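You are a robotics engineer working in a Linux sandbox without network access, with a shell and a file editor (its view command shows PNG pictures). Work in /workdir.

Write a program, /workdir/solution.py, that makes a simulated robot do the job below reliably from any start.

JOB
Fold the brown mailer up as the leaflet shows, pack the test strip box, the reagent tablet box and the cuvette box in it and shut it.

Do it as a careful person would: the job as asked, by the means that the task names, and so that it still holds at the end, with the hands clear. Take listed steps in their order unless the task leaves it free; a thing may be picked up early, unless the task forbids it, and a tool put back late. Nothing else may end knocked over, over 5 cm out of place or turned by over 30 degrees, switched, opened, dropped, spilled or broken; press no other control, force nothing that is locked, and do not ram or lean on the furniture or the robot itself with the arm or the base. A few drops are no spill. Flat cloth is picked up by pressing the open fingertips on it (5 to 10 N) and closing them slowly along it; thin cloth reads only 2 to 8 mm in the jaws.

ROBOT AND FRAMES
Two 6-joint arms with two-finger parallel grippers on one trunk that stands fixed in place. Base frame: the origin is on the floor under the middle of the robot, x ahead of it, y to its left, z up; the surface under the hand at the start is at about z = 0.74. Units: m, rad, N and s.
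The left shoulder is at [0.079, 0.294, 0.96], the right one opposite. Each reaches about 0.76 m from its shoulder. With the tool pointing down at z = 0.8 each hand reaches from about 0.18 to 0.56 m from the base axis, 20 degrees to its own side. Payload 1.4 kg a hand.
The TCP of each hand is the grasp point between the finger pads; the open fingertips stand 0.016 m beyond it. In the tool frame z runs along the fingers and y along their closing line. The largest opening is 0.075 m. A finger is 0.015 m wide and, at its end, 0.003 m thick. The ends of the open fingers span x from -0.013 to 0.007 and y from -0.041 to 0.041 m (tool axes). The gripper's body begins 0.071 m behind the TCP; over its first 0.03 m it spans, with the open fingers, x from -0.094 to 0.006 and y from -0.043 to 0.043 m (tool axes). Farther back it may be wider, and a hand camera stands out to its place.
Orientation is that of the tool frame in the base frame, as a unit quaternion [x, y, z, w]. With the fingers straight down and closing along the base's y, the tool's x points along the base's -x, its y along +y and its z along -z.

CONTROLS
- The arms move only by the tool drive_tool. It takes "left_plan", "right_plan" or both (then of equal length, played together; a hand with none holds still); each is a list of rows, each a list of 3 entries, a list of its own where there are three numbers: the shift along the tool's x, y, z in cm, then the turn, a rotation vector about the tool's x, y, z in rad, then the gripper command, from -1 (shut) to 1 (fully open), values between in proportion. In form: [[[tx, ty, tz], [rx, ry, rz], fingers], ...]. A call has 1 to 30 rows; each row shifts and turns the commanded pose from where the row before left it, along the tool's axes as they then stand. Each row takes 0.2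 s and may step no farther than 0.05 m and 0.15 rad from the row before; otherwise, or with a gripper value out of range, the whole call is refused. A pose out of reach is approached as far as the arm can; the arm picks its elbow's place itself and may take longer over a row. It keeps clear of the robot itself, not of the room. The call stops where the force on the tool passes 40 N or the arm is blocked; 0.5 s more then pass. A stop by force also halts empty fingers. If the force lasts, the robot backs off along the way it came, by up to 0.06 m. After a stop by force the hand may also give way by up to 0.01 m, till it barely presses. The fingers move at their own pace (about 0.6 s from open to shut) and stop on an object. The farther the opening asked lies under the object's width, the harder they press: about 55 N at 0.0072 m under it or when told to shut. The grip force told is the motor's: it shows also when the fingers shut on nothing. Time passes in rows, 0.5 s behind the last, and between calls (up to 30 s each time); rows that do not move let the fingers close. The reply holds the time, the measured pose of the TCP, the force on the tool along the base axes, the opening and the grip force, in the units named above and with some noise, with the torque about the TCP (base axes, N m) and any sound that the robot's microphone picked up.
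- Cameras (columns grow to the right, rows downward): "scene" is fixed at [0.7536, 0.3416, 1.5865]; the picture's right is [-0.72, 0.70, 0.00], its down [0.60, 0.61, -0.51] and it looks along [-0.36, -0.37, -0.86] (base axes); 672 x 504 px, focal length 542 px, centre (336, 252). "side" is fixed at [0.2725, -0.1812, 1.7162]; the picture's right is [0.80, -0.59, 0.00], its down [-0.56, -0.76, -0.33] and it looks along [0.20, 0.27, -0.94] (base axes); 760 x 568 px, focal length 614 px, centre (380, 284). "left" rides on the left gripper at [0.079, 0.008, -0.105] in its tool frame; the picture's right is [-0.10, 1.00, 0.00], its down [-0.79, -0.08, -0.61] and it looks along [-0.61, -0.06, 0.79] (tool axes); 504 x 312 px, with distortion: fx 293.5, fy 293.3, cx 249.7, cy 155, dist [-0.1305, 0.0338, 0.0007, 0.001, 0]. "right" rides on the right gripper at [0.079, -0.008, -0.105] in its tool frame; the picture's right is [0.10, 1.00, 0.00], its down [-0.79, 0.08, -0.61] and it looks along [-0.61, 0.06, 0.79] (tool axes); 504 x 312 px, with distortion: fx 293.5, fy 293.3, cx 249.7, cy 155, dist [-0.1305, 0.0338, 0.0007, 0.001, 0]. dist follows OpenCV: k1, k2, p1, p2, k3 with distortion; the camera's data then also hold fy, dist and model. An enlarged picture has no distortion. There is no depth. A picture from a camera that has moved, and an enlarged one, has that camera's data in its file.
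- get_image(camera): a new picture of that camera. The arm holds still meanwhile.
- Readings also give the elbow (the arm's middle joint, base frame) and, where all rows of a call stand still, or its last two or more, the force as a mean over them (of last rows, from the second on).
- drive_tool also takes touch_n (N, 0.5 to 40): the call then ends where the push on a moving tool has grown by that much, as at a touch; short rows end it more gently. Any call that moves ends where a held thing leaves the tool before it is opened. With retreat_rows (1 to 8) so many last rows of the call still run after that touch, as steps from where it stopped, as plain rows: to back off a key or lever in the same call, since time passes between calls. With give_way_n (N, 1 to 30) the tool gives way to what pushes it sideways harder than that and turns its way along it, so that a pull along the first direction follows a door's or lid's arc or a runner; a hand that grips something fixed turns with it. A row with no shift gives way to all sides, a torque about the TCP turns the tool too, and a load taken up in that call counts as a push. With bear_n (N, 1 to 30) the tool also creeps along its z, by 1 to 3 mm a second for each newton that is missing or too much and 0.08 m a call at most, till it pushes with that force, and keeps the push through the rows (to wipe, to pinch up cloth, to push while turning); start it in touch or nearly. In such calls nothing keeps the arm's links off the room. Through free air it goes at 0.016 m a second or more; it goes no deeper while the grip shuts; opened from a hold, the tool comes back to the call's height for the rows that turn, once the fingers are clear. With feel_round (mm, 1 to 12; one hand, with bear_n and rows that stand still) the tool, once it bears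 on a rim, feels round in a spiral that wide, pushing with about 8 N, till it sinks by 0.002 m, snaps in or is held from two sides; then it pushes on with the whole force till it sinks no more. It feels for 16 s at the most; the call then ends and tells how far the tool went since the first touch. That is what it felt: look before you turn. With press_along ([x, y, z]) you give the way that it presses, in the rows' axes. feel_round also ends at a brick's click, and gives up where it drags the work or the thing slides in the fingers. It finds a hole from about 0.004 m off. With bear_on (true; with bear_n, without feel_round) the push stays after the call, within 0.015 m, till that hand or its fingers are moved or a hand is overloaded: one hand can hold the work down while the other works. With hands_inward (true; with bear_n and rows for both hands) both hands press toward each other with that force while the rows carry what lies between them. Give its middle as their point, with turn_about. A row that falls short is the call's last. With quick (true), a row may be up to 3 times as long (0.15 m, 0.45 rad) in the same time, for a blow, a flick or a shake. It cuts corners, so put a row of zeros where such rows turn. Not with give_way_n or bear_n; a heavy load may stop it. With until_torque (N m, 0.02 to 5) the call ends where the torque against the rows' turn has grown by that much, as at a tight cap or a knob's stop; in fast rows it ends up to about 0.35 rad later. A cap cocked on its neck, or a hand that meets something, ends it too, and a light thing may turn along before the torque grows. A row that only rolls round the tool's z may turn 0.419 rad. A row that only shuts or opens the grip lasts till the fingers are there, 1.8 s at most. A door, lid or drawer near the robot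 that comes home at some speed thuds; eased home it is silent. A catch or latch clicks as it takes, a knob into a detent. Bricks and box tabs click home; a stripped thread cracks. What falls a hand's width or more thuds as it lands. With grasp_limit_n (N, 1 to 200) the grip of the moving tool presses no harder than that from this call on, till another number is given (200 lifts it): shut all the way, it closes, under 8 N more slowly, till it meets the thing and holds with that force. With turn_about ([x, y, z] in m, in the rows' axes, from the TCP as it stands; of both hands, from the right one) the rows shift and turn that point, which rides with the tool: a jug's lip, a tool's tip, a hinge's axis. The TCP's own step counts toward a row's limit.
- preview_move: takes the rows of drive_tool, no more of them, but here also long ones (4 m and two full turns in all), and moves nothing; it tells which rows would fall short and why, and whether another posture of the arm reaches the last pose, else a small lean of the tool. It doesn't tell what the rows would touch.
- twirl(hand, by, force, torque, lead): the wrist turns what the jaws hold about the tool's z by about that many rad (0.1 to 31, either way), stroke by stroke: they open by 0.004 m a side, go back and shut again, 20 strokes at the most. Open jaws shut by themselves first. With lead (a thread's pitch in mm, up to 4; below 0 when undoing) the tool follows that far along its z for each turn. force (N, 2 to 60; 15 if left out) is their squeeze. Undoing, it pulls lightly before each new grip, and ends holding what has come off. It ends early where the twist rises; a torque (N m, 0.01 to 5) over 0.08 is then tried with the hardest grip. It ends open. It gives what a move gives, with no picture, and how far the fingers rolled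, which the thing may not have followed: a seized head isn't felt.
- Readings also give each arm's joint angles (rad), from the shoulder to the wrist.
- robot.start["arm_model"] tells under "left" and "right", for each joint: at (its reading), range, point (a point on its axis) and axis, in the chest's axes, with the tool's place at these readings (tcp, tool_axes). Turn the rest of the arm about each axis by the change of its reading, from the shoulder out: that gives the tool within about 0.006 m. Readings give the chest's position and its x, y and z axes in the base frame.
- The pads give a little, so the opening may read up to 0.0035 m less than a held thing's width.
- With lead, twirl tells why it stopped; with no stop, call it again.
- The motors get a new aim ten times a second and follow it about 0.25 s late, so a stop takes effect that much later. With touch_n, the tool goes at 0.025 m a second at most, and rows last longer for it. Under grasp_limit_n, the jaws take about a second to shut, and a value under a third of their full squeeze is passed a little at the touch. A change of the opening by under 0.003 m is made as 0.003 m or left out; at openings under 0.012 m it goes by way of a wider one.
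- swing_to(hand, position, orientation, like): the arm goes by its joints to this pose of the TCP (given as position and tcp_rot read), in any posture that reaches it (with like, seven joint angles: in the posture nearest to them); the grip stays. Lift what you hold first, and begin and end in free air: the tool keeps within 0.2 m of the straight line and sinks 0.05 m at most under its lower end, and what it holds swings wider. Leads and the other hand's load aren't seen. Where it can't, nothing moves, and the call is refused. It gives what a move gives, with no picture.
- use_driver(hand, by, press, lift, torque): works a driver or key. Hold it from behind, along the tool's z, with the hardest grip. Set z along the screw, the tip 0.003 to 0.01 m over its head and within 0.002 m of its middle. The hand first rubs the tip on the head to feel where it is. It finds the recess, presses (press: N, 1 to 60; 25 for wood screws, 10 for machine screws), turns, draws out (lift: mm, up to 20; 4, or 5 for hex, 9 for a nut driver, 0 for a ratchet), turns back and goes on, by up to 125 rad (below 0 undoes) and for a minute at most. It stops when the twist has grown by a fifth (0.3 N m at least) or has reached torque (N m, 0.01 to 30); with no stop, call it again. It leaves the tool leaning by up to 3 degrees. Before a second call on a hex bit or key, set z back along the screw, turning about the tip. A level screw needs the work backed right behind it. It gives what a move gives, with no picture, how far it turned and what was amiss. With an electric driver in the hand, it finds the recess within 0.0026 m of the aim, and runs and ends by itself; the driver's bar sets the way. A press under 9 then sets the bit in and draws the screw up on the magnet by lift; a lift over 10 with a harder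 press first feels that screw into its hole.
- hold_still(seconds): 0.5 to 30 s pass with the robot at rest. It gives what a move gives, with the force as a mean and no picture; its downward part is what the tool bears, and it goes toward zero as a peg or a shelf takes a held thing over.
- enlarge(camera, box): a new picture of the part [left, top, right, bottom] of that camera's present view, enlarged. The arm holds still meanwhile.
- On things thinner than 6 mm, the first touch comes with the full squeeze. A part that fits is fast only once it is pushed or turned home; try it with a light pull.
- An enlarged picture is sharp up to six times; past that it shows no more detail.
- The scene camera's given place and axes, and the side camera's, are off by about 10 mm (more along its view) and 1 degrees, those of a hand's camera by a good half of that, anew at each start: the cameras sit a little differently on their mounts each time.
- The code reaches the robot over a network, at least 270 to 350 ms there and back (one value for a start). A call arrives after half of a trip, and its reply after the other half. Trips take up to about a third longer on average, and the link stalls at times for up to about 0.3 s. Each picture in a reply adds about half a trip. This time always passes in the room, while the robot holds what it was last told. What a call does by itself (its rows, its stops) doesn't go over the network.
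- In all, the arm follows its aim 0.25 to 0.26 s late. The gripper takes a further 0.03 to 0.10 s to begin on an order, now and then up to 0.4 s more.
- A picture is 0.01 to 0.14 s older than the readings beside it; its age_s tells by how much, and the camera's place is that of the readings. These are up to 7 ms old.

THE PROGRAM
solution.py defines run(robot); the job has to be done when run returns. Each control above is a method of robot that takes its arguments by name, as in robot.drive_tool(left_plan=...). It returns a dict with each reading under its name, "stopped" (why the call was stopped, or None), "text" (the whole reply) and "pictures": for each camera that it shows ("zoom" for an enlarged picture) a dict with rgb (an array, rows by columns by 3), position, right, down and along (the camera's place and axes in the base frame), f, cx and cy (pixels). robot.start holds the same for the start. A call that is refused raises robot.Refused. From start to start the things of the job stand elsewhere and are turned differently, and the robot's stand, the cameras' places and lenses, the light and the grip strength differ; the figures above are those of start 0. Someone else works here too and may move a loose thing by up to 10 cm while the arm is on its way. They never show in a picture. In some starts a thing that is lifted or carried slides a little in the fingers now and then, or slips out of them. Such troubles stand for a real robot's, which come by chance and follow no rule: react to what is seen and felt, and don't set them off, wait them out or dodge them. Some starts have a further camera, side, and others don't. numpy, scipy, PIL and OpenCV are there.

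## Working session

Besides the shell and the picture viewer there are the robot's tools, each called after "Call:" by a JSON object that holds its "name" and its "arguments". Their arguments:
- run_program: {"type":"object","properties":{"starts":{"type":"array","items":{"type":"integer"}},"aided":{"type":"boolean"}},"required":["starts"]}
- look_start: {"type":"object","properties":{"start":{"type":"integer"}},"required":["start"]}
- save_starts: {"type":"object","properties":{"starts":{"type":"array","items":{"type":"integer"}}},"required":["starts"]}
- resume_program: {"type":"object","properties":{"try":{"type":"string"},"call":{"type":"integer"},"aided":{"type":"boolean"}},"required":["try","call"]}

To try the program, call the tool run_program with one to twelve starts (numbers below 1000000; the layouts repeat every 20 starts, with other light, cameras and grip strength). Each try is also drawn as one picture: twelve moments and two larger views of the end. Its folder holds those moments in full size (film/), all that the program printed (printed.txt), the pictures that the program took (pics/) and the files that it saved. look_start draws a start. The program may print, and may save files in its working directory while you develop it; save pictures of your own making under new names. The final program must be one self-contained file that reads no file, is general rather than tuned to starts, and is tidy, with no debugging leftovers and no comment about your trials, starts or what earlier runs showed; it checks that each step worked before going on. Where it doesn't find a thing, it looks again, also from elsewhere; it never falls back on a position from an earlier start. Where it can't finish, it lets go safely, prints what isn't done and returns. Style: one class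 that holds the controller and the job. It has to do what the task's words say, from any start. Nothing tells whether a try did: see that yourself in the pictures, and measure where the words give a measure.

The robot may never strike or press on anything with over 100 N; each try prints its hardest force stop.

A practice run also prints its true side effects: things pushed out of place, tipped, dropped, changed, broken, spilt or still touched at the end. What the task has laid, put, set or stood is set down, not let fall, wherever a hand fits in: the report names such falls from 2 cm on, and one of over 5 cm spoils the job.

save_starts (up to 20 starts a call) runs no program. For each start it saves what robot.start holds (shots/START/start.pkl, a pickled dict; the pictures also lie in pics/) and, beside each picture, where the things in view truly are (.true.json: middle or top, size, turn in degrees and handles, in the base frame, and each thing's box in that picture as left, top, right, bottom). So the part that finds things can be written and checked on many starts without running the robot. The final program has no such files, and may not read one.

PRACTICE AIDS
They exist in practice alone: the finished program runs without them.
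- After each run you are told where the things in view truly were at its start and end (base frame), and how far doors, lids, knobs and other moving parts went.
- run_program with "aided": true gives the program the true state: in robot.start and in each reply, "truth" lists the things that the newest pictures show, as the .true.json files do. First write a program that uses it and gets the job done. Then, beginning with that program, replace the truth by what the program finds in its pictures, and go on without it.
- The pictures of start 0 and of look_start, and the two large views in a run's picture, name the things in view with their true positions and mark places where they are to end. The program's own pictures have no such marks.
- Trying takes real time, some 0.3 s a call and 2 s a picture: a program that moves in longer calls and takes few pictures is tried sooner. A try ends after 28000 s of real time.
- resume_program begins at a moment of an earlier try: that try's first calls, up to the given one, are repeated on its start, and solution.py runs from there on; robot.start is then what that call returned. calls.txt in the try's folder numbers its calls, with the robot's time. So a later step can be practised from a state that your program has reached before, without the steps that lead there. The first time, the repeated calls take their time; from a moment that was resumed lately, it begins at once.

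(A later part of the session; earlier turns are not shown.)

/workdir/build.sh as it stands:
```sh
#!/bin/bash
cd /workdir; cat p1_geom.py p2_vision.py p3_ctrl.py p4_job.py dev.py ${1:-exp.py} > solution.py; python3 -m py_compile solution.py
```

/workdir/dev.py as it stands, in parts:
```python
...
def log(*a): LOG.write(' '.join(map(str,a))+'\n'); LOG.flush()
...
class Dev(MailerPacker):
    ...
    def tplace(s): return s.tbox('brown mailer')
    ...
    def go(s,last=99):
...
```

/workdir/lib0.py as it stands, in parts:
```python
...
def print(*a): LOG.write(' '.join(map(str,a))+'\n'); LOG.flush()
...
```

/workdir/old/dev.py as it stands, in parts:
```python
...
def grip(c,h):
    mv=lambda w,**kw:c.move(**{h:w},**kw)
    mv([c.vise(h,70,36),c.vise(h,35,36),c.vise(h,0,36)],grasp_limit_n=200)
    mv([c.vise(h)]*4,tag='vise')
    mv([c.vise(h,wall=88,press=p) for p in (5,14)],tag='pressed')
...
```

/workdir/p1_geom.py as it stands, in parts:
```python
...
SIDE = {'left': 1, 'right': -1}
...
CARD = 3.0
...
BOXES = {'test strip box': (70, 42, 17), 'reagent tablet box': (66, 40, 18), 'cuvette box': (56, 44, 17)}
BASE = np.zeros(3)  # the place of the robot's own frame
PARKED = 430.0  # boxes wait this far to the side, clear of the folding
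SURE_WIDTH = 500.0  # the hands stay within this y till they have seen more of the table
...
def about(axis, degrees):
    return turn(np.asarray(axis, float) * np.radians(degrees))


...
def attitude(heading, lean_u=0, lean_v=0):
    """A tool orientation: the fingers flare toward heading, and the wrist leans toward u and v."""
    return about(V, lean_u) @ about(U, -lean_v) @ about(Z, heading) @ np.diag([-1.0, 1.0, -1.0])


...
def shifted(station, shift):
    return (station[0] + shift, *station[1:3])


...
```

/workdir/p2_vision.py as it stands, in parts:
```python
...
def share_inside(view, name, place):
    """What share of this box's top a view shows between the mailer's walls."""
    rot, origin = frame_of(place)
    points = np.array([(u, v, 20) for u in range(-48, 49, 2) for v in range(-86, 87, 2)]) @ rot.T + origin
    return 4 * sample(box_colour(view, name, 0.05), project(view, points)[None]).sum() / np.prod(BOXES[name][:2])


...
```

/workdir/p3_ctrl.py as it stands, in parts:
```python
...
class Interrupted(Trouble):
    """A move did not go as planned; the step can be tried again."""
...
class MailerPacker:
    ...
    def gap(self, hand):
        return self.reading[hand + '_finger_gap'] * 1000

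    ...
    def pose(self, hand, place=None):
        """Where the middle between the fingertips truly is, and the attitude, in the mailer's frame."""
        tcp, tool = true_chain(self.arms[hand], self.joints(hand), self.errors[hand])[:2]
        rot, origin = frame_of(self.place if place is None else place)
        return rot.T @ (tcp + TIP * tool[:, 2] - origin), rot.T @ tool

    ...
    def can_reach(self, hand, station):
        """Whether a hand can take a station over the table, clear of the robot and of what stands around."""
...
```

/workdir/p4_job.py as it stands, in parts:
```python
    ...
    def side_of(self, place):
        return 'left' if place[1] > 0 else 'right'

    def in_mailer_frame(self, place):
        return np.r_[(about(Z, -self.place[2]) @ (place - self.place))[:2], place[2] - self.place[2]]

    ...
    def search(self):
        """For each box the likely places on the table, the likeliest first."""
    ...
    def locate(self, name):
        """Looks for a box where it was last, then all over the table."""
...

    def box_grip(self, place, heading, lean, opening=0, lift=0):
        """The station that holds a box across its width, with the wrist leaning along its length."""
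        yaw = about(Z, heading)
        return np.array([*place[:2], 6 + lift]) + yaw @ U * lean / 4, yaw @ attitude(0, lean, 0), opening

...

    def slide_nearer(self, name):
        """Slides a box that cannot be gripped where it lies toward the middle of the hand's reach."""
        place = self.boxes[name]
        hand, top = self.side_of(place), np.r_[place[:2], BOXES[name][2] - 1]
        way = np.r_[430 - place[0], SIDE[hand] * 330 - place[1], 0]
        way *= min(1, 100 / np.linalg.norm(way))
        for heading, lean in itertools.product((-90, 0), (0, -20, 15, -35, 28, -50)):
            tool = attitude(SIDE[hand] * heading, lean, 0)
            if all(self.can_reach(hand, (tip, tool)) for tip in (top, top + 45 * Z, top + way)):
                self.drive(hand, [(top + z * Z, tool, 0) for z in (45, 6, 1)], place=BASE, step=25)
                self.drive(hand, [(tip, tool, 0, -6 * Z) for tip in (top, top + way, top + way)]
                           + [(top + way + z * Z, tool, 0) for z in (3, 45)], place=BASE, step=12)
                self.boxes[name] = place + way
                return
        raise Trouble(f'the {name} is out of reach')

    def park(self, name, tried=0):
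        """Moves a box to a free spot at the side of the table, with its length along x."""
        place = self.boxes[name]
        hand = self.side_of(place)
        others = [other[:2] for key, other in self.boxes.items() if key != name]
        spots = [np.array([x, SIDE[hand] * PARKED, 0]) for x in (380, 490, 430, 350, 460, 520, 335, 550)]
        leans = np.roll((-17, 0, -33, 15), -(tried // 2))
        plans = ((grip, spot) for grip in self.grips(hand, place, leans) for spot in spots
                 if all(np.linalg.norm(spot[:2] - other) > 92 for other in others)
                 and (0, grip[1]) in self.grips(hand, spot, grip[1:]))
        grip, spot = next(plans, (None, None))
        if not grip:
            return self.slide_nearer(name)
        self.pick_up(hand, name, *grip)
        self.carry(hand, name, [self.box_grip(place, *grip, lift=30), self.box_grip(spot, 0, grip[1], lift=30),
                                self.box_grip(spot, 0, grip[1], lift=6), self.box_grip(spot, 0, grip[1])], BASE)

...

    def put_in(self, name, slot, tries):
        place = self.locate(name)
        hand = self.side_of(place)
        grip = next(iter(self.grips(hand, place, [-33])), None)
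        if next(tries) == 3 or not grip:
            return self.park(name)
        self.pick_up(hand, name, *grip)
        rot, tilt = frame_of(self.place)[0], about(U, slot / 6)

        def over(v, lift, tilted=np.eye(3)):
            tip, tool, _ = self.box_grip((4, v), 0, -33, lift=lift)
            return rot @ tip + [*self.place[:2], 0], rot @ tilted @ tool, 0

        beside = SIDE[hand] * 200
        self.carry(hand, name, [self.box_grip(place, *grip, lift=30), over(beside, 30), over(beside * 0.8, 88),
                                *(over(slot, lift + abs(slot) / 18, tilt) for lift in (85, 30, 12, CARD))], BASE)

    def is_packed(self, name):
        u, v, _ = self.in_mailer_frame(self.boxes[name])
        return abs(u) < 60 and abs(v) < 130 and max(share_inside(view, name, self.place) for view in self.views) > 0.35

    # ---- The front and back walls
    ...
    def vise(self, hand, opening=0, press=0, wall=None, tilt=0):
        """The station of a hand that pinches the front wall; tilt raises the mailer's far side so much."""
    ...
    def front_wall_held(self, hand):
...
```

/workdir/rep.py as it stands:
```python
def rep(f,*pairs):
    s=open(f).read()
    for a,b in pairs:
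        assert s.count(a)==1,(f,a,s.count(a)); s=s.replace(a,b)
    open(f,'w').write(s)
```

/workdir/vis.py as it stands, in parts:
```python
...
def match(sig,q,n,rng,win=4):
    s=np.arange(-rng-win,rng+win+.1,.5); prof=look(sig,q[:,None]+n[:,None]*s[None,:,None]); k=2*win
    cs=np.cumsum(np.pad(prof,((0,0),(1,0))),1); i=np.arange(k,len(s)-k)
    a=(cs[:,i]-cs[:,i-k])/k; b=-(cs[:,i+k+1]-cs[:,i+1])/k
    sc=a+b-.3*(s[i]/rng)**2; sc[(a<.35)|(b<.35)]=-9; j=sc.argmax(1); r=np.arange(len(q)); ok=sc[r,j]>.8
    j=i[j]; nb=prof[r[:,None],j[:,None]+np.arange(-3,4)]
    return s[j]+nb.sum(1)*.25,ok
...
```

```bash
cd /workdir && sed -n '/^== 16/,$p' runs/107_start156/log.txt | grep -v "survey:" | cut -c1-170
```

```text
== 16 fold the flap: call 458 t 820 real 1891
  #459 lid_held:1250 |l [ 51  72 118] e[-0.9  0.  -0.3] F[1 0 0] g39.6 > 
  #460 lid_held:1251 |l [ 52  72 118] e[-0.1  0.2 -0.8] F[0 0 0] g2.3 > 
  #461 lid_held:1254 |l [ 54  72 118] e[-0.4 -0.2 -0.3] F[-3  0  0] g2.3 > lid=1
  #462 fold_flap:1375 |r [ 77   1 212] e[1.7 1.2 1.4] F[-7 -3 -2] g0.0 > 
  #463 fold_flap:1376 |r [ 38  -1 206] e[-6.9 -1.3 -4.4] F[7 1 1] g0.0 > lw=3 flap=13 U=-7 TH=-3
  #464 fold_flap:1376 |r [ 27  -2 207] e[ 0.7 -1.8 -4.1] F[9 4 0] g0.0 > lw=4 flap=20 U=-11 V=-2
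  #465 fold_flap:1376 |r [ 22  -3 206] e[ 5.7 -1.2 -3. ] F[8 3 2] g0.0 > flap=24 U=-13 TH=-5
  #466 fold_flap:1376 |r [ 18  -3 208] e[ 7.7 -0.8 -1.8] F[10  4  1] g0.0 > flap=26 U=-15 V=-5
  #467 fold_flap:1376 |r [ 14  -3 205] e[10.4  0.1 -0.2] F[9 2 0] g0.0 > flap=30
  #468 fold_flap:1376 |r [ 11  -4 203] e[10.4 -1.   0.2] F[ 5  0 -1] g0.0 > flap=35 U=-17 V=-3
  #469 fold_flap:1376 |r [  7  -3 199] e[ 8.5 -1.4  1.1] F[6 0 4] g0.0 > flap=45
  #470 fold_flap:1376 |r [  3  -3 193] e[ 6.2 -2.3  0.1] F[ 5 -1  5] g0.0 > flap=57 U=-15
  #471 fold_flap:1376 |r [  0  -3 186] e[ 6. -3.  0.] F[4 0 5] g0.0 > flap=68
  #472 fold_flap:1376 |r [ -1  -3 178] e[ 5.6 -3.3  0. ] F[1 1 5] g0.0 > flap=80 U=-13 TH=-3
  #473 fold_flap:1376 |r [ -5  -2 168] e[ 1.  -3.7 -2.9] F[3 2 4] g0.0 > lw=2 flap=94 U=-10
  #474 fold_flap:1376 |r [  2  -1 157] e[-0.9 -3.2 -2.8] F[0 1 4] g0.0 > flap=108 U=-7 V=-1 TH=-1
  #475 fold_flap:1376 |r [  4  -1 153] e[-1.4 -3.4 -4.3] F[-1  0  4] g0.0 > flap=111 U=-5
  #476 wait > 
  #477 fold_flap:1378 |r [  9 -64 263] e[ 1.2 -0.7 -0.4] F[ 1  1 -2] g0.0 > flap=65
  #478 fold_flap:1379 |r [  20 -210  200] e[-0.3 -0.5 -0. ] F[-6  2 -1] g0.0 > 
  #479 lid_held:1257 |l [ 55 166 153] e[ 1.  -0.1  0.3] F[-4 -2  1] g24.2 > 
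S #490 [384.9   0.2  -0. ] err [ 0.7  1.  -0.2] li=99 lt=80 rfe=90 front=90 lo=90 ro=90 rt=83(80) lbe=90 lfe=90 ri=96(99) rbe=90 back=90 flap=65
== 17 fold the left wing: call 490 t 875 real 2025
  #491 front_wall_held:1230 |r [-56 -55  35] e[-1.7 -0.6  1.2] F[2 0 0] g35.9 > 
  #492 front_wall_held:1231 |r [-56 -56  34] e[-1.9 -1.7  0. ] F[-1  0  0] g2.4 > U=-2
  #493 front_wall_held:1234 |r [-58 -58  32] e[-3.1 -4.2 -1.9] F[-1  0  8] g2.4 > 
S #499 [383.3  -1.7   0.1] err [ 0.2 -0.9 -0. ] li=99 lt=80 rfe=90 front=90(87) lo=90 ro=90 rt=83(80) lbe=90 lfe=90 ri=96(99) rbe=90 back=90 flap=65
  #500 fold_wing:1392 |l [ 75 125 112] e[-0.3  0.6  0.7] F[-5 -1  2] g0.0 > 
  #501 fold_wing:1393 |l [ 27  63 113] e[ 5.2 -2.   3.1] F[-4  2  0] g0.0 > front=88 lw=133 lid=-0
  #502 fold_wing:1395 |l [ 31  58 112] e[ 5.7 -1.4  2.4] F[ 4  1 -2] g0.0 > lw=143
  #503 fold_wing:1395 |l [ 36  53 111] e[ 5.3 -0.4  2.4] F[-4  2  2] g0.0 > lw=153
  #504 wait > 
  #505 fold_wing:1397 |l [ 21 179 166] e[-1.2 -0.3 -1.7] F[-1  0 -2] g0.0 > lw=90
  #506 front_wall_held:1238 |r [ -58 -101   99] e[0.8 0.4 0.8] F[ 0  1 -2] g30.4 > 
S #517 [383.   -1.9  -0.2] err [ 0.9  0.9 -0.3] li=99 lt=80 rfe=90 front=89 lo=90 ro=90 rt=83(80) lbe=90 lfe=90 ri=96(99) rbe=90 lw=90 back=89 flap=65
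== 18 fold the right wing: call 517 t 927 real 2139
  #518 front_wall_held:1230 |l [-56  54  34] e[-1.3 -0.   0.8] F[0 0 3] g36.0 > 
  #519 front_wall_held:1231 |l [-56  55  34] e[-1.   0.6  0.3] F[-2  1  1] g2.5 > 
  #520 front_wall_held:1234 |l [-58  56  32] e[-3.   2.3 -1.4] F[ 2  0 13] g2.5 > U=-2
S #526 [382.5  -0.6  -0.1] err [ 1.4  2.2 -0.3] li=99 lt=80 rfe=90 front=89 lo=90 ro=90 rt=83(80) lbe=90 lfe=90 ri=96(99) rbe=90 lw=90 back=89 flap=65
  #527 fold_wing:1392 |r [  76 -127  109] e[-0.4 -2.6 -1.5] F[1 0 2] g0.0 > U=-1 V=-2
  #528 fold_wing:1393 |r [ 37 -67 115] e[14.7 -1.2  4.5] F[ 1 -6  2] g0.0 > front=91 rw=26 lid=11 floor=3 U=-5 TH=-2
  #529 fold_wing:1395 |r [ 41 -62 115] e[17.1 -1.8  5.7] F[ 6 -5  2] g0.0 > rw=28
  #530 wait > 
  #531 fold_wing:1397 |r [  23 -178  168] e[-0.3  0.8 -0. ] F[-3  1  0] g0.0 > front=90 rw=14 back=91 lid=4 floor=1 U=-8 V=-4
  #532 front_wall_held:1238 |l [-60 102  96] e[-0.6  1.  -1.8] F[ 1  0 -2] g30.5 > flap=64 U=-6
S #543 [376.4  -2.8  -2.1] err [ 0.2  1.1 -0.2] li=99 lt=80 rfe=90 front=90 lo=90 ro=90 rt=83(80) lbe=90 lfe=90 ri=96(99) rbe=90 lw=88 rw=14 back=91 lid=3 flap=64(67)
  #544 front_wall_held:1230 |l [-55  54  37] e[-0.5 -0.3  3.2] F[0 1 2] g36.0 > 
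  #545 front_wall_held:1231 |l [-56  54  36] e[-1.7  0.1  2.4] F[0 0 0] g2.5 > U=-2
  #546 front_wall_held:1234 |l [-59  56  33] e[-3.4  2.4 -0. ] F[-2  1 11] g2.5 > 
S #552 [374.9  -1.4  -1.9] err [ 0.8  2.5 -0.1] li=99 lt=80 rfe=90 front=90 lo=90 ro=90 rt=83(80) lbe=90 lfe=90 ri=96(99) rbe=90 lw=88 rw=14 back=91 lid=3 flap=64(67)
  #553 fold_wing:1392 |r [  64 -130  112] e[ 0.8 -1.9  0.8] F[1 0 1] g0.0 > V=-2
  #554 fold_wing:1393 |r [ 23 -65 110] e[5.4 0.7 1.9] F[-2 -2  0] g0.0 > front=88 rw=135 lid=0
  #555 fold_wing:1395 |r [ 30 -59 110] e[ 6.  -0.4  1.8] F[ 0 -1  1] g0.0 > rw=146
  #556 fold_wing:1395 |r [ 35 -52 110] e[ 6.7 -0.2  1.9] F[-4 -2  0] g0.0 > rw=157
  #557 wait > 
  #558 fold_wing:1397 |r [  19 -180  166] e[ 0.  -0.9  0.2] F[-5  2  1] g0.0 > rw=92 back=89
  #559 front_wall_held:1238 |l [-58 101  99] e[0.6 0.4 0.9] F[ 0  0 -2] g29.5 > 
S #570 [375.1  -2.1  -1.8] err [0.9 1.7 0.1] li=99 lt=80 rfe=90 front=89 lo=90 ro=90 rt=83(80) lbe=90 lfe=90 ri=96(99) rbe=90 lw=88 rw=92 back=89 flap=64(67)
== 19 shut the lid: call 570 t 1029 real 2395
  #571 shut:1416 |l [64 15 40] e[-1.3  0.  -1.5] F[ 4 -1 -2] g0.0 |r [ 46  14 191] e[-0.5 -0.6  0.4] F[-2 -1  0] g28.6 > V=-2
  #572 shut:1421 |r [ 40  11 164] e[-6.7 -3.6 -5. ] F[-5 -4  2] g28.6 > lid=3 flap=100
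  #573 shut:1421 |r [ 26  12 162] e[-9.  -2.9 -5.6] F[4 3 5] g24.0 > lid=9 flap=96
  #574 shut:1421 |r [ 16  13 161] e[-6.5 -2.4 -5.3] F[5 1 5] g24.0 > back=91 lid=13 flap=91
  #575 shut:1421 |r [  7  13 158] e[-0.9 -1.9 -4. ] F[4 1 4] g24.0 > lid=18 flap=88
  #576 shut:1421 |r [ -8  13 152] e[ 0.4 -1.7 -1. ] F[5 3 5] g23.8 > lid=27 flap=79
  #577 shut:1421 |r [-23  13 137] e[-2.1 -1.9 -1.8] F[2 2 2] g27.8 > lid=38 flap=75
  #578 shut:1422 |l [61 16 41] e[ 0.5  0.6 -0.9] F[-3 -1 -1] g0.0 > 
  #579 shut:1423 |r [-29  13 128] e[-1.2 -2.5  0.1] F[1 0 3] g31.1 > lid=44
  #580 shut:1423 |r [-32  12 117] e[-3.1 -4.7 -2.5] F[-1  0  1] g34.1 > lid=50 flap=81
  #581 shut:1423 |r [-32  12 118] e[-4.3 -6.5 -3.9] F[-4 -2  2] g34.1 > 
  #582 shut:1423 |r [-31  13 119] e[-4.4 -7.8 -4.1] F[-3 -2  1] g34.1 > lid=48
  #583 shut:1423 |r [-29  13 110] e[-4.1 -9.5 -5.4] F[-2 -2  2] g37.2 > lid=52 flap=94
  #584 shut:1423 |r [-25  15 105] e[-3.8 -9.1 -5.8] F[-4 -2  1] g37.2 > flap=107
  #585 shut:1423 |r [-20  15 103] e[-3.4 -9.1 -4.8] F[-6 -4  3] g34.4 > flap=117 V=0
  #586 shut:1423 |r [-20  16  98] e[-1.  -8.3 -2.8] F[-4 -2  4] g34.6 > lid=54 flap=119
  #587 shut:1423 |r [-21  16  97] e[ 0.1 -7.9 -2.4] F[-2  1  3] g34.7 > 
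  #588 shut:1423 |r [-22  16  94] e[ 4.  -7.  -0.1] F[-2  1  6] g34.8 > lid=57
  #589 shut:1423 |r [-23  16  92] e[ 6.3 -6.2  0.3] F[0 1 3] g34.9 > 
  #590 shut:1423 |r [-25  17  92] e[ 7.1 -4.3  1.1] F[2 2 2] g34.9 > 
  #593 shut:1423 |r [-25  17  92] e[13.  -2.7  5.2] F[ 0 -1  0] g31.7 > lid=60 flap=123
  #594 shut:1423 |r [-30  17  89] e[12.5 -0.9  5.6] F[2 1 3] g31.9 > lid=61 flap=122
  #595 shut:1423 |r [-31  17  89] e[12.9  0.3  6.3] F[2 3 1] g31.8 > U=-2
  #596 shut:1426 |r [-34  14  80] e[ 0.9 -1.2 -1.2] F[-3 -3  4] g38.0 > lid=70 flap=104
  #597 shut:1426 |r [-38  15  77] e[ 0.1 -0.2 -1.1] F[-1 -2  2] g37.9 > lid=76 flap=101 V=-2
  #598 shut:1426 |r [-38  15  76] e[ 1.9 -0.3  2. ] F[-3 -2 10] g37.7 > lid=79 flap=99
  #599 shut:1426 |r [-38  16  76] e[1.4 0.6 5.7] F[-1 -2 19] g37.4 > 
  #600 shut:1426 |r [-39  16  76] e[1.  0.7 8.3] F[-2 -4 23] g37.4 > 
  #601 shut:1426 |r [-39  16  75] e[0.9 0.7 9.2] F[-2 -5 24] g37.4 > 
  #602 shut:1426 |r [-39  15  74] e[0.8 0.3 9.6] F[-2 -5 26] g37.3 > 
  #603 wait > rw=94
  #604 shut:1432 |l [ 91 219 102] e[ 0.7 -0.9  2. ] F[-6 -3  2] g0.0 |r [ -70 -104  168] e[-0.1  1.1  0. ] F[3 1 1] g37.8 > 
  #605 wait > 
S #616 [372.8  -4.1  -1.4] err [ 0.6  0.8 -0.6] li=99 lt=81 rfe=90 front=90 lo=90 ro=90 rt=83(80) lbe=90 lfe=90 ri=96(99) rbe=90 lw=89 rw=95(90) back=91 lid=79(92) flap=9
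  #617 shut:1416 |l [64 16 41] e[-1.2  0.9 -1.4] F[ 6  0 -2] g0.0 |r [ 46  15 192] e[-0.   0.3  1.5] F[0 0 0] g29.0 > 
  #618 shut:1421 |r [ 40   8 161] e[-6.3 -6.8 -7.5] F[-5 -4 -1] g29.0 > 
  #619 shut:1421 |r [ 23   6 157] e[-12.   -9.4 -10.4] F[ 0  0 -1] g24.0 > 
  #620 shut:1421 |r [ 10   6 156] e[-12.4  -9.1  -9.4] F[2 1 1] g24.0 > 
  #621 shut:1421 |r [ -1   8 155] e[-8.9 -7.3 -6.8] F[2 1 0] g24.0 > 
  #622 shut:1421 |r [-14   9 149] e[-6.1 -6.  -4.3] F[6 5 2] g24.0 > 
  #623 shut:1421 |r [-25  10 136] e[-4.3 -4.9 -3.1] F[4 3 1] g27.0 > 
  #624 shut:1422 |l [59 15 41] e[-1.   0.3 -1. ] F[ 5  0 -2] g0.0 > U=-2
  #625 shut:1423 |r [-30  11 125] e[-2.6 -3.8 -2.8] F[ 2  1 -2] g30.0 > 
  #626 shut:1423 |r [-28  15 127] e[-2.6 -3.1 -2.6] F[-2 -2  0] g30.0 > 
  #627 shut:1423 |r [-29  14 119] e[-1.4 -4.2 -2.8] F[4 4 0] g34.0 > V=-2
  #628 shut:1423 |r [-27  14 112] e[ 0.3 -5.2 -2.8] F[3 2 0] g37.0 > rw=92
  #629 shut:1423 |r [-23  14 107] e[ 2.2 -6.  -1.6] F[1 1 0] g37.0 > 
  #630 shut:1423 |r [-23  14 107] e[ 3.1 -6.2 -1.2] F[1 1 0] g37.0 > 
  #631 shut:1423 |r [-19  15 102] e[ 4.1 -6.2 -1.2] F[-2 -1  1] g34.0 > 
  #632 shut:1423 |r [-21  16  97] e[ 4.7 -5.6 -0.2] F[0 0 1] g34.0 > 
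  #633 shut:1423 |r [-26  15  92] e[ 5.1 -6.1 -0.3] F[1 1 1] g34.0 > 
  #634 shut:1423 |r [-28  15  90] e[ 8.6 -6.   1.9] F[ 1 -1  3] g31.0 > 
  #635 shut:1423 |r [-29  15  89] e[10.6 -5.9  3.2] F[2 1 2] g30.8 > 
  #636 shut:1423 |r [-29  16  89] e[11.8 -5.4  4.5] F[ 2 -1  4] g30.8 > 
  #637 shut:1426 |r [-27  14  87] e[ 8.4 -0.7  6.3] F[-3 -4 11] g37.4 > U=-4
  #638 shut:1426 |r [-27  16  83] e[11.1  1.2  5.2] F[ 0 -3  8] g37.4 > 
  #639 shut:1426 |r [-26  16  78] e[13.2  1.1  4.7] F[ 1 -3 12] g37.4 > 
  #640 shut:1426 |r [-27  16  76] e[12.8  1.2  5.5] F[ 3 -4 18] g37.4 > 
  #641 shut:1426 |r [-26  16  75] e[13.4  1.2  7.6] F[ 2 -5 19] g37.4 > 
  #642 shut:1426 |r [-27  16  74] e[12.7  1.4  7.9] F[ 6 -5 22] g37.4 > V=0
  #643 shut:1426 |r [-27  16  73] e[12.7  1.2  8.7] F[ 4 -5 24] g37.4 > rw=94
  #644 wait > rw=96
  #645 shut:1432 |l [ 89 219 102] e[-0.6 -0.5  1.8] F[-4 -2  0] g0.0 |r [ -70 -105  167] e[-0.4  0.4 -0.5] F[2 1 0] g37.8 > U=-19 V=2 TH=6
  #646 wait > 
S #657 [355.   -1.1   3.7] err [ 0.9  0.7 -0.5] li=99 lt=81 rfe=90 front=90 lo=90 ro=90 rt=83(80) lbe=90 lfe=90 ri=96(99) rbe=90 lw=89 rw=98(90) back=91 lid=79(92) flap=9
  #658 shut:1416 |l [64 15 41] e[-0.9  0.4 -0.9] F[ 5  0 -3] g0.0 |r [ 47  14 192] e[ 0.3 -1.   0.9] F[0 0 0] g29.0 > 
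  #659 shut:1421 |r [ 41   8 161] e[-5.1 -7.4 -7.6] F[-2 -2  0] g29.0 > 
  #660 shut:1421 |r [ 23   7 157] e[-12.1  -8.3 -10.6] F[4 3 2] g24.0 > 
  #661 shut:1421 |r [ 11   7 156] e[-11.1  -8.4  -9.8] F[4 3 1] g24.0 > 
  #662 shut:1421 |r [ -1   8 155] e[-8.8 -7.  -7.1] F[5 4 0] g24.0 > 
  #663 shut:1421 |r [-15  10 148] e[-7.1 -4.9 -4.8] F[3 3 1] g24.0 > 
  #664 shut:1421 |r [-25  10 134] e[-4.8 -5.2 -4.5] F[3 2 1] g27.0 > 
  #665 shut:1422 |l [59 16 40] e[-1.2  0.7 -1.8] F[ 4  0 -3] g0.0 > U=-2
  #666 shut:1423 |r [-30  11 124] e[-3.  -4.2 -3.2] F[2 2 0] g30.0 > 
  #667 shut:1423 |r [-28  14 127] e[-3.1 -3.7 -3.1] F[-2 -2  0] g30.0 > 
  #668 shut:1423 |r [-29  13 119] e[-2.  -5.2 -3.2] F[2 3 1] g34.0 > 
  #669 shut:1423 |r [-26  14 112] e[ 0.5 -5.3 -2.6] F[2 2 0] g37.0 > rw=95
  #670 shut:1423 |r [-22  14 107] e[ 3.1 -6.3 -1.8] F[ 1  2 -1] g37.0 > 
  #671 shut:1423 |r [-24  15 107] e[ 2.8 -6.2 -1.6] F[0 1 0] g37.0 > rw=93
  #672 shut:1423 |r [-18  15 104] e[ 5.  -6.5 -0.2] F[-2 -4 -1] g34.0 > 
  #673 shut:1423 |r [-22  16  98] e[ 5.1 -5.8  1.3] F[0 0 1] g34.0 > 
  #674 shut:1423 |r [-27  15  92] e[ 4.9 -6.3  1.4] F[ 0 -1  1] g34.0 > 
  #675 shut:1423 |r [-28  15  89] e[ 8.1 -5.9  3.3] F[ 0 -1  4] g31.0 > 
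  #676 shut:1423 |r [-29  15  89] e[ 9.7 -5.6  4. ] F[1 0 5] g30.8 > 
  #677 shut:1426 |r [-26  15  87] e[ 9.3 -0.2  6.5] F[-3 -4 11] g37.4 > 
  #678 shut:1426 |r [-25  16  83] e[12.8  1.3  5.2] F[ 1 -3 11] g37.4 > 
  #679 shut:1426 |r [-26  16  78] e[13.9  1.3  4.5] F[ 1 -4 14] g37.4 > 
  #680 shut:1426 |r [-28  16  76] e[12.2  1.4  5.9] F[ 2 -5 18] g37.6 > 
  #681 shut:1426 |r [-28  17  75] e[11.3  1.5  7.7] F[ 3 -5 23] g37.7 > floor=3
  #682 shut:1426 |r [-29  16  74] e[11.   1.1  8. ] F[ 3 -5 24] g37.7 > 
  #683 shut:1426 |r [-29  16  73] e[10.5  0.6  8.5] F[ 3 -4 24] g37.7 > rw=95
  #684 wait > rw=100 U=-4
  #685 shut:1432 |l [ 91 220 101] e[1.2 0.2 0.6] F[-1  0 -1] g0.0 |r [ -70 -106  167] e[ 0.1 -0.7 -0.4] F[-3  0  0] g37.8 > rw=101 floor=0 U=-15 TH=2
  #686 wait > 
S #697 [341.2  -2.3   5.7] err [ 1.1  0.5 -0.4] li=99 lt=81 rfe=90 front=90 lo=90 ro=90 rt=83(80) lbe=90 lfe=90 ri=96(99) rbe=90 lw=89 rw=101(90) back=91 lid=79(92) flap=
X FAILED shut the lid Trouble('it did not take')
```

```bash
cd /workdir && sed -n '/^== 13/,/^== 16/p' runs/107_start156/log.txt | grep -v "survey:" | cut -c1-170; grep -B3 -A3 "^X" runs/107_start153/log.txt | cut -c1-170; python3 - <<'E'
import glob,re,numpy as np
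print('jumps')
for f in sorted(glob.glob('runs/0[6-8]*/log.txt')+glob.glob('runs/107*/log.txt')):
    step='';U=V=0
    for l in open(f):
        if l.startswith('=='): step=l[3:30].split(':')[0]
        if l.startswith('S '): U=V=0
        if l.startswith('  #') and '>' in l and 'drag' not in l and 'survey' not in l and 'calibrate' not in l:
            t=l.split('>')[-1]; u=re.search(r'U=(-?\d+)',t); v=re.search(r'V=(-?\d+)',t)
            u=int(u.group(1)) if u else U; v=int(v.group(1)) if v else V
            if np.hypot(u-U,v-V)>28: print(f[5:18],step,l.split()[1],t.strip()[-30:])
            U,V=u,v
print('inside')
A=[]
for f in sorted(glob.glob('runs/07[4-9]*/log.txt')+glob.glob('runs/08*/log.txt')+glob.glob('runs/107*/log.txt')):
    for l in open(f):
        m=re.match(r'B inside (\w+) ([\d. ]+) true \[(.*)\]',l)
        if m:
            s=list(map(float,m.group(2).split())); t=list(map(float,m.group(3).split()))
            if len(s)==6: A.append((m.group(1),max(s[::2]),max(s[1::2]),*t))
for n in ('tsb','rtb','cb'):
    I=np.array([a[1:] for a in A if a[0]==n and abs(a[4])<95 and abs(a[3])<55]); O=np.array([a[1:] for a in A if a[0]==n and not(abs(a[4])<95 and abs(a[3])<55)])
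    print(n,len(I),'in: min L,R',I[:,:2].min(0),'v',np.percentile(I[:,3],[0,10,50,90,100]),'u',np.percentile(I[:,2],[0,50,100]),'out: max of min',O[:,:2].min(1).max())
E
```

```text
== 13 pack the test strip box: call 404 t 720 real 1753
B inside tsb 0.0 0.0 0.0 0.0 0.0 0.0 true [  -5.   423.8 -180.2] 0
  #405 close_look:943 |l [340 430 116] e[ 0.2 -0.6 -0.2] F[-2 -1  0] g75.0 > back=89
B #406 tsb 0.97 [377.5 430.1   0.5] err [-2.6 -0.1  0.3] 0.51 [808.6 408.7  -4.5] err [428.5 -21.5  -4.7]
  #407 pick_up:991 |l [369 430   6] e[ 0.1 -0.1 -0.1] F[ 0 -1  2] g66.0 > 
  #408 pick_up:993 |l [370 430   6] e[ 0.3 -0.5  0. ] F[ 0  0 -1] g41.0 > 
  #409 carry:1000 |l [382  60  13] e[-0.8  0.3  1.4] F[-1  0  2] g41.0 > 
  #410 carry:1007 |l [378  60 101] e[-0.5  0.3 -1. ] F[-2  2 -1] g47.0 > 
S #421 [387.8   6.7   0.2] err [0.7 0.5 0. ] li=99 lt=80 rfe=90 front=91 lo=90 ro=90 rt=83(80) lbe=90 lfe=90 ri=96(99) rbe=90 back=89
B inside tsb 0.76 1.61 0.49 1.54 0.0 0.68 true [   4.5   55.4 -180. ] 0
== 14 pack the reagent tablet box: call 421 t 752 real 1787
B inside rtb 0.0 0.0 0.0 0.0 0.0 0.0 true [103.9 423.1  -0. ] 0
  #422 close_look:943 |l [448 431 114] e[-2.2  0.3 -1.6] F[-3  0  0] g75.0 > 
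B #423 rtb 0.96 [487.3 430.2  -0.5] err [-2.8  0.1 -0.7]
  #424 pick_up:991 |l [479 431   7] e[-0.1  0.3  0.6] F[-2 -1  2] g64.0 > 
  #425 pick_up:993 |l [479 431   6] e[-0.2  0.3  0.2] F[0 0 0] g39.6 > 
  #426 carry:1000 |l [383   7  10] e[-0.3  0.1  0.5] F[ 0 -1  6] g39.6 > 
  #427 carry:1007 |l [378   8  97] e[-0.2  1.1 -2.1] F[ 0  0 -3] g45.6 > 
S #438 [387.7   6.6   0.2] err [0.5 0.4 0.1] li=99 lt=80 rfe=90 front=91 lo=90 ro=90 rt=83(80) lbe=90 lfe=90 ri=96(99) rbe=90 back=89
B inside rtb 1.03 1.11 0.99 1.12 0.56 0.75 true [ 6.5  0.6 -0.1] 0
== 15 pack the cuvette box: call 438 t 784 real 1820
B inside cb 0.0 0.0 0.0 0.0 0.0 0.0 true [ -11.4 -432.3   -0.1] 0
  #439 close_look:943 |r [ 344 -428  117] e[-0.  -1.   1.3] F[0 0 0] g74.9 > 
B #440 cb 0.96 [ 382.3 -426.2    0.5] err [ 4.1 -0.3  0.3]
  #441 pick_up:991 |r [ 374 -427    6] e[ 0.5 -1.2  0.4] F[0 0 2] g67.9 > 
  #442 pick_up:993 |r [ 374 -427    6] e[-0.4 -0.7 -0.2] F[ 0  0 -1] g43.3 > 
  #445 carry:1000 |r [390 -44  21] e[6.7 2.9 8.9] F[-1  0  3] g6.0 > V=-6
X let_go Slipped('stopped in row 26 (right hand): the held thing left the tool; the commanded pose is now the measured one')
  #446 let_go:771 |l [347 213 168] e[-0.4  1.   0.1] F[-4 -1 -2] g74.6 > 
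  #447 let_go:771 |r [332 -30 100] e[-1.6  0.2 -2. ] F[-1 -1 -2] g0.0 > 
S #458 [388.1   0.7   0.8] err [ 0.9  0.5 -0.4] li=99 lt=80 rfe=90 front=91 lo=90 ro=90 rt=83(80) lbe=90 lfe=90 ri=96(99) rbe=90 back=89
B inside cb 1.2 0.58 1.15 0.36 0.19 0.0 true [  4.1 -65.6  -1.6] 0
== 16 fold the flap: call 458 t 820 real 1891
  #98 prise:1129 |l [ 82 105   3] e[-1.9  0.6 -5.5] F[ 0  0 23] g54.2 > back=15
  #99 prise:1131 |l [ 86 105   9] e[2.2 1.  0.6] F[-4  3  1] g61.0 |r [-3 -5 -3] e[-2.5 -4.5 -5.1] F[ 0 -3 22] g0.0 > 
  #102 prise:1133 |l [ 83 103  13] e[ 2.5 -0.8 -8.6] F[ 3 -3  0] g61.0 > 
X let_go Interrupted('a pose was out of reach')
  #103 let_go:771 |l [415  98 108] e[-0.9 -0.2 -1.7] F[ 0  0 -2] g69.1 > 
  #104 let_go:771 |r [343 -68  55] e[ -8.1 -13.4 -21.5] F[ 2  1 -2] g0.0 > back=13 floor=13 U=-2 V=-21
  #105 survey:885 |l [-29 161 171] e[0.6 0.9 0.5] F[2 0 1] g75.1 |r [ -40 -157  165] e[-9.5  3.  -4.7] F[-1 -1 -1] g75.1 > 
jumps
061_start15/l 9 roll the left wall let_go:649 fe=69 floor=22 U=-49 V=11 TH=6
061_start16/l 9 roll the left wall let_go:649 lo=80 floor=22 U=-46 V=13 TH=6
061_start2/lo 9 roll the left wall let_go:649 i=109 floor=24 U=-51 V=14 TH=5
066_start2/lo 11 roll the left wall let_go:669 be=89 floor=28 U=-57 V=14 TH=7
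066_start2/lo 11 roll the left wall nudge_back_wall:1158 lo=71 U=25 V=-29 TH=-8
074_start47/l 17 fold the left wing front_wall_held:1189 rt=95 ri=86 U=19 V=35
085_start122/ 19 shut the lid shut:1420 lid=54 U=-33 V=-24 TH=15
107_start159/ 13 pack the test strip box carry:1000 U=10 V=-71
inside
tsb 56 in: min L,R [0.67 1.44] v [50.5  52.5  54.45 55.7  56.2 ] u [-1.1  3.1  9.1] out: max of min 0.0
rtb 57 in: min L,R [0.97 1.04] v [-2.6  -0.5   0.9   2.18  2.9 ] u [0.1 4.5 8.1] out: max of min 0.0
cb 57 in: min L,R [1.17 0.58] v [-65.6 -56.2 -54.4 -52.7 -50.4] u [-2.8  1.   6.4] out: max of min 1.42
```

```bash
cd /workdir && grep -n "^def " p2_vision.py; sed -n '/^def find_boxes/,/^def free_/p' p2_vision.py | head -120; sed -n '/^def share_inside/,/^$/p' p2_vision.py
```

```text
3:def rim_samples(spacing=4.0):
24:def to_pixels(view, points):
36:def project(view, points):
40:def nudged(view, change):
47:def sample(image, pixels):
52:def own_fingers(rgb):
62:def brownness(rgb):
74:def box_colour(view, name, leeway):
95:def find_boxes(view, name):
128:def distinct(found):
137:def share_inside(view, name, place):
144:def on_level(view, pixel, height):
153:def from_above(view, xs, ys):
161:def footprint(place, xs, ys):
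171:def find_blank(views):
188:def free_depth(views, place):
196:def free_sides(views):
203:def against_table(view, depth):
212:def placed_frames(place, folds):
217:def silhouette(view, frames):
246:def covered_card(views, place, folds):
262:def rough_fit(views, place, folds, creases=()):
283:def wide_fit(views, place, folds):
289:def card_edges(brown, pixels, normals, reach):
302:def fit_mailer(views, place, folds, place_doubt, fold_doubts=None, camera_doubt=(0.2, 0.7), reach=30):
349:def fingertip_pixel(light, pixel):
def find_boxes(view, name):
    """Score (1 at best) and place of each patch of a view that may be this box, lying flat."""
    length, width, height = BOXES[name]
    foot = height * (0.7 if name == 'cuvette box' else 0.4)
    corners = np.array([(u * length / 2, v * width / 2, z) for u in (1, -1) for v in (1, -1) for z in (foot, height)])

    def outline(place):
        rot, origin = frame_of(place)
        return cv2.convexHull(project(view, corners @ rot.T + origin).astype(np.float32))

    def overlap(place):
        model = outline(place)
        both = cv2.intersectConvexConvex(model, patch)[0]
        return both / (cv2.contourArea(model) + cv2.contourArea(patch) - both)

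    found = []
    masks = [box_colour(view, name, leeway) for leeway in (0, 0.1, -0.1)]
    for contour in sum((tuple(cv2.findContours(mask, cv2.RETR_EXTERNAL, cv2.CHAIN_APPROX_SIMPLE)[0])
                        for mask in masks), ()):
        patch = cv2.convexHull(contour.astype(np.float32))
        if cv2.contourArea(contour) < max(120, 0.55 * cv2.contourArea(patch)):
            continue
        middle = on_level(view, (patch.min(0) + patch.max(0)).ravel() / 2, (foot + height) / 2)
        if not (100 < middle[0] < 800 and abs(middle[1]) < 620):
            continue
        place = max((np.r_[middle, yaw] for yaw in range(-90, 90, 10)), key=overlap)
        for step in (4, 2, 2, 1, 1, 0.5):
            for unit in np.eye(3):
                place = max((place + k * step * unit for k in (0, -1, 1, -2, 2)), key=overlap)
        found.append((overlap(place), place))
    return distinct(found)


def distinct(found):
    """Of scored places, the best of each that lie close together; the best of all first."""
    kept = []
    for score, place in sorted(found, key=lambda item: -item[0]):
        if all(np.linalg.norm((place - other)[:2]) > 30 for _, other in kept):
            kept.append((score, place))
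    return kept


def share_inside(view, name, place):
    """What share of this box's top a view shows between the mailer's walls."""
    rot, origin = frame_of(place)
    points = np.array([(u, v, 20) for u in range(-48, 49, 2) for v in range(-86, 87, 2)]) @ rot.T + origin
    return 4 * sample(box_colour(view, name, 0.05), project(view, points)[None]).sum() / np.prod(BOXES[name][:2])


def on_level(view, pixel, height):
    """The x and y at which a pixel's ray comes down to this height over the table."""
    ray = Z.copy()
    for _ in range(12):
        ray[:2] += (pixel - to_pixels(view, ray[None])[0]) / view['f']
    ray = ray @ view['rot']
    return (view['eye'] + ray * (TABLE + height - view['eye'][2]) / min(ray[2], -1e-3))[:2]


def from_above(view, xs, ys):
    """A view's brownness, laid out on a grid on the table; 0 where unseen."""
    points = np.stack([*np.meshgrid(xs, ys, indexing='ij'), np.full((len(xs), len(ys)), TABLE)], -1)
    seen = (points.reshape(-1, 3) - view['eye']) @ view['rot'].T
    pixels = np.where(seen[:, 2:] > 20, to_pixels(view, seen), -9)
    return sample(view['brown'], pixels.reshape(len(xs), len(ys), 2))


def footprint(place, xs, ys):
    """Which cells of a grid on the table the flat blank covers."""
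    mask = np.zeros((len(xs), len(ys)), np.uint8)
    for panel in PANELS.values():
        corners = np.array(panel[3]) @ about(Z, place[2])[:2, :2].T + place[:2]
        cells = (corners - [xs[0], ys[0]])[:, ::-1] / (xs[1] - xs[0])
        cv2.fillConvexPoly(mask, np.round(cells * 16).astype(np.int32), 1, shift=4)
    return mask


def find_blank(views):
    """The score (1 at best) and place at which the flat blank covers card and has table around it."""
    xs, ys, around = np.arange(0, 900, 6.0), np.arange(-600, 600, 6.0), np.arange(-318, 319, 6.0)
    charts = np.array([from_above(view, xs, ys) for view in views])
    chart = (charts.sum(0) / (np.abs(charts).sum(0) + 0.2)).astype(np.float32)
    best = -1, None
    for yaw in range(-180, 180, 4):
        inside = footprint(np.array([0, 0, yaw]), around, around)
        ring = cv2.dilate(inside, np.ones((9, 9))) - inside
        score = cv2.filter2D(chart, -1, (inside / inside.sum() - ring / ring.sum()) / 2,
                             borderType=cv2.BORDER_CONSTANT)
        row, col = np.unravel_index(score.argmax(), score.shape)
        if score[row, col] > best[0]:
            best = score[row, col], np.array([xs[row], ys[col], yaw])
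    return best


def free_depth(views, place):
def share_inside(view, name, place):
    """What share of this box's top a view shows between the mailer's walls."""
    rot, origin = frame_of(place)
    points = np.array([(u, v, 20) for u in range(-48, 49, 2) for v in range(-86, 87, 2)]) @ rot.T + origin
    return 4 * sample(box_colour(view, name, 0.05), project(view, points)[None]).sum() / np.prod(BOXES[name][:2])
```

```bash
cd /workdir && grep -H "B inside cb" runs/07[4-9]*/log.txt runs/08*/log.txt runs/107*/log.txt | python3 -c "
import sys,re
for l in sys.stdin:
    m=re.search(r'cb ([\d. ]+) true \[(.*)\]',l)
    if m:
        s=list(map(float,m.group(1).split())); t=list(map(float,m.group(2).split()))
        if len(s)==6 and not(abs(t[1])<95 and abs(t[0])<55) and min(max(s[::2]),max(s[1::2]))>0.1: print(l.strip())
"; grep -l "" runs/0[7-8]*/log.txt runs/107*/log.txt | wc -l; grep -B1 -H -E "^X let_go (Slipped|Interrupted\('the .* slipped out)" runs/0[6-8]*/log.txt | grep carry | cut -c1-150
mkdir -p old2 && cp p1_geom.py p2_vision.py p3_ctrl.py p4_job.py old2/
cat > e2.py <<'E'
from rep import rep
rep('p1_geom.py',
("PARKED = 430.0","PACKING = np.array([385.0, 0, 0])  # the mailer's place, about, while it is packed\nPARKED = 430.0"))
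s=open('p4_job.py').read()
a=s.index('    def box_grip('); b=s.index('    def slide_nearer(')
s=s[:a]+'''    def box_grip(self, place, heading, lean, opening=None, lift=0):
        """The station that holds a box across its width, with the wrist leaning along its length."""
        yaw = about(Z, heading)
        return np.array([*place[:2], 6 + lift]) + yaw @ U * lean / 4, yaw @ attitude(0, lean, 0), opening

    def grips(self, hand, place, leans):
        """The headings and leans at which a hand can take a box."""
        heading = (place[2] + 90) % 180 - 90
        return [(turned, lean) for lean in leans for turned in (heading, heading - np.copysign(180, heading))
                if all(self.can_reach(hand, self.box_grip(place, turned, lean, lift=lift)) for lift in (0, 70))]

    def holds(self, hand, name):
        return abs(self.gap(hand) - BOXES[name][1]) < 5

    def pick_up(self, hand, name, heading, lean):
        """Grips a box. The jaws are not told to shut, lest they shove a box that slips out of them."""
        place, width = self.boxes[name], BOXES[name][1]
        self.drive(hand, [self.box_grip(place, heading, lean, width + 24, lift) for lift in (70, 25, 0)],
                   place=BASE, step=25)
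        self.drive(hand, [self.box_grip(place, heading, lean, width - 9)] * 6, place=BASE, grasp_limit_n=16)
        if not self.holds(hand, name):
            raise Interrupted(f'the {name} was missed')

    def carry(self, hand, name, way, way_back=()):
        """Carries a box along these stations and sets it down at the last; if stopped, takes it back."""
        try:
            self.drive(hand, way, place=BASE, step=25)
        except Interrupted:
            if way_back and self.holds(hand, name):
                tip, tool = self.pose(hand, BASE)
                self.carry(hand, name, [([*tip[:2], way_back[0][0][2]], tool), *way_back])
                way_back = None
            raise
        finally:
            if way_back is not None:
                self.boxes[name] = np.r_[self.pose(hand, BASE)[0][:2], 0]
        if not self.holds(hand, name):
            raise Interrupted(f'the {name} slipped out')
        loose = (*way[-1][:2], self.gap(hand) + 6)
        self.drive(hand, [loose] * 3 + [shifted(loose, 25 * Z), shifted(loose, [-5, 0, 90])], place=BASE,
                   step=25, grasp_limit_n=200)

'''+s[b:]
open('p4_job.py','w').write(s)
rep('p4_job.py',
('''                self.carry(hand, name, [([*tip[:2], way_back[0][0][2]], tool), *way_back])
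                way_back = None
            raise
        finally:
            if way_back is not None:
                self.boxes[name] = np.r_[self.pose(hand, BASE)[0][:2], 0]
''','''                self.carry(hand, name, [([*tip[:2], way_back[0][0][2]], tool), *way_back])
            raise
        finally:
            self.boxes[name] = np.r_[self.pose(hand, BASE)[0][:2], 0]
'''),
("self.box_grip(spot, 0, grip[1])], BASE)","self.box_grip(spot, 0, grip[1])])"),
('''    def put_in(self, name, slot, tries):
        place = self.locate(name)
        hand = self.side_of(place)
''','''    def draw_back(self):
        """Takes the folded mailer by its front wall and draws it back in front of the robot."""
        hand = self.side_of(self.place)
        with self.front_wall_held(hand):
            self.drive(hand, self.vise(hand, wall=88))
            self.place = PACKING
            self.drive(hand, [self.vise(hand, wall=88)] * 2, step=12, spin=3)

    def put_in(self, name, slot, tries):
        place = self.locate(name)
        hand = self.side_of(place)
        if 100 < abs(self.in_mailer_frame(place)[1]) < 160:  # too near the wall for the fingers
            return self.slide_nearer(name)
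        if np.linalg.norm((self.place - PACKING) * [1, 1, 2]) > 50:
            return self.draw_back()
'''),
('''            return rot @ tip + [*self.place[:2], 0], rot @ tilted @ tool, 0

        beside = SIDE[hand] * 200
        self.carry(hand, name, [self.box_grip(place, *grip, lift=30), over(beside, 30), over(beside * 0.8, 88),
                                *(over(slot, lift + abs(slot) / 18, tilt) for lift in (85, 30, 12, CARD))], BASE)
''','''            return rot @ tip + [*self.place[:2], 0], rot @ tilted @ tool

        beside = SIDE[hand] * 200
        lifted = [self.box_grip(place, *grip, lift=lift) for lift in (0, 6, 30)]
        high = over(beside * 0.8, 108)  # even a box that has swung down in the fingers clears the wall
        self.carry(hand, name, [lifted[2], over(beside, 30), high,
                                *(over(slot, lift + abs(slot) / 18, tilt) for lift in (105, 30, 12, CARD))],
                   way_back=[high, *lifted[::-1]])
'''),
('''        return abs(u) < 60 and abs(v) < 130 and max(share_inside(view, name, self.place) for view in self.views) > 0.35
''','''        shares = [share_inside(view, name, self.place) for view in self.views]  # of left and right in turn
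        return abs(u) < 60 and abs(v) < 130 and min(max(shares[::2], default=0), max(shares[1::2], default=0)) > 0.2
'''))
E
PYTHONPATH=. python3 e2.py
cat > exp.py <<'E'
class B(Dev):
    def p(s,n):
        try: s.robot.get_image(camera='scene'); s.robot.get_image(camera='right')
        except s.robot.Refused: pass
        t=s.robot.truth[n]; log('P',n,t['centre'],'tilt',t['tilt'],s.pose('left',BASE)[0],s.gap('left'),s.tplace())
    def drive(s,hand,way,**o):
        if s.old and sys._getframe(1).f_code.co_name=='carry' and len(way)==7:
            s.old=False
            way=[way[0],way[1],shifted(way[2],-20*Z),shifted(way[3],-20*Z),*way[4:]]
            try: super().drive(hand,way[:4],**o)
            finally: s.p('test strip box')
            return super().drive(hand,way[4:],**o)
        super().drive(hand,way,**o)
def run(robot):
    d=B(robot,'107_start159/ck13'); d.old=True
    d.go(14)
E
./build.sh
```

```text
runs/079_start78/log.txt:B inside cb 0.0 0.0 0.24 0.41 0.0 0.0 true [  -8.8 -434.1   -0.4] 0
runs/085_start132/log.txt:B inside cb 0.0 0.0 0.75 0.35 0.0 0.0 true [  -6.1 -442.9 -180.3] 0
runs/107_start153/log.txt:B inside cb 1.79 0.0 0.0 1.42 0.0 0.0 true [  -9.5 -434.2 -181.4] 0
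84
runs/076_start64/log.txt-  #382 carry:979 |l [453 317  35] e[ 79.  306.8  26.4] F[0 0 1] g0.0 > 
runs/079_start73/log.txt-  #396 carry:996 |l [438 343  36] e[ 64.3 335.   27.2] F[ 1 -1  0] g0.0 > 
runs/085_start124/log.txt-  #408 carry:1000 |r [ 375 -102   94] e[ -0.7 -55.3  82.4] F[ 0 -1  1] g0.0 > 
runs/085_start135/log.txt-  #52 carry:1000 |l [378 427  15] e[-1.8 -3.3  8.8] F[2 1 3] g0.0 > 
```

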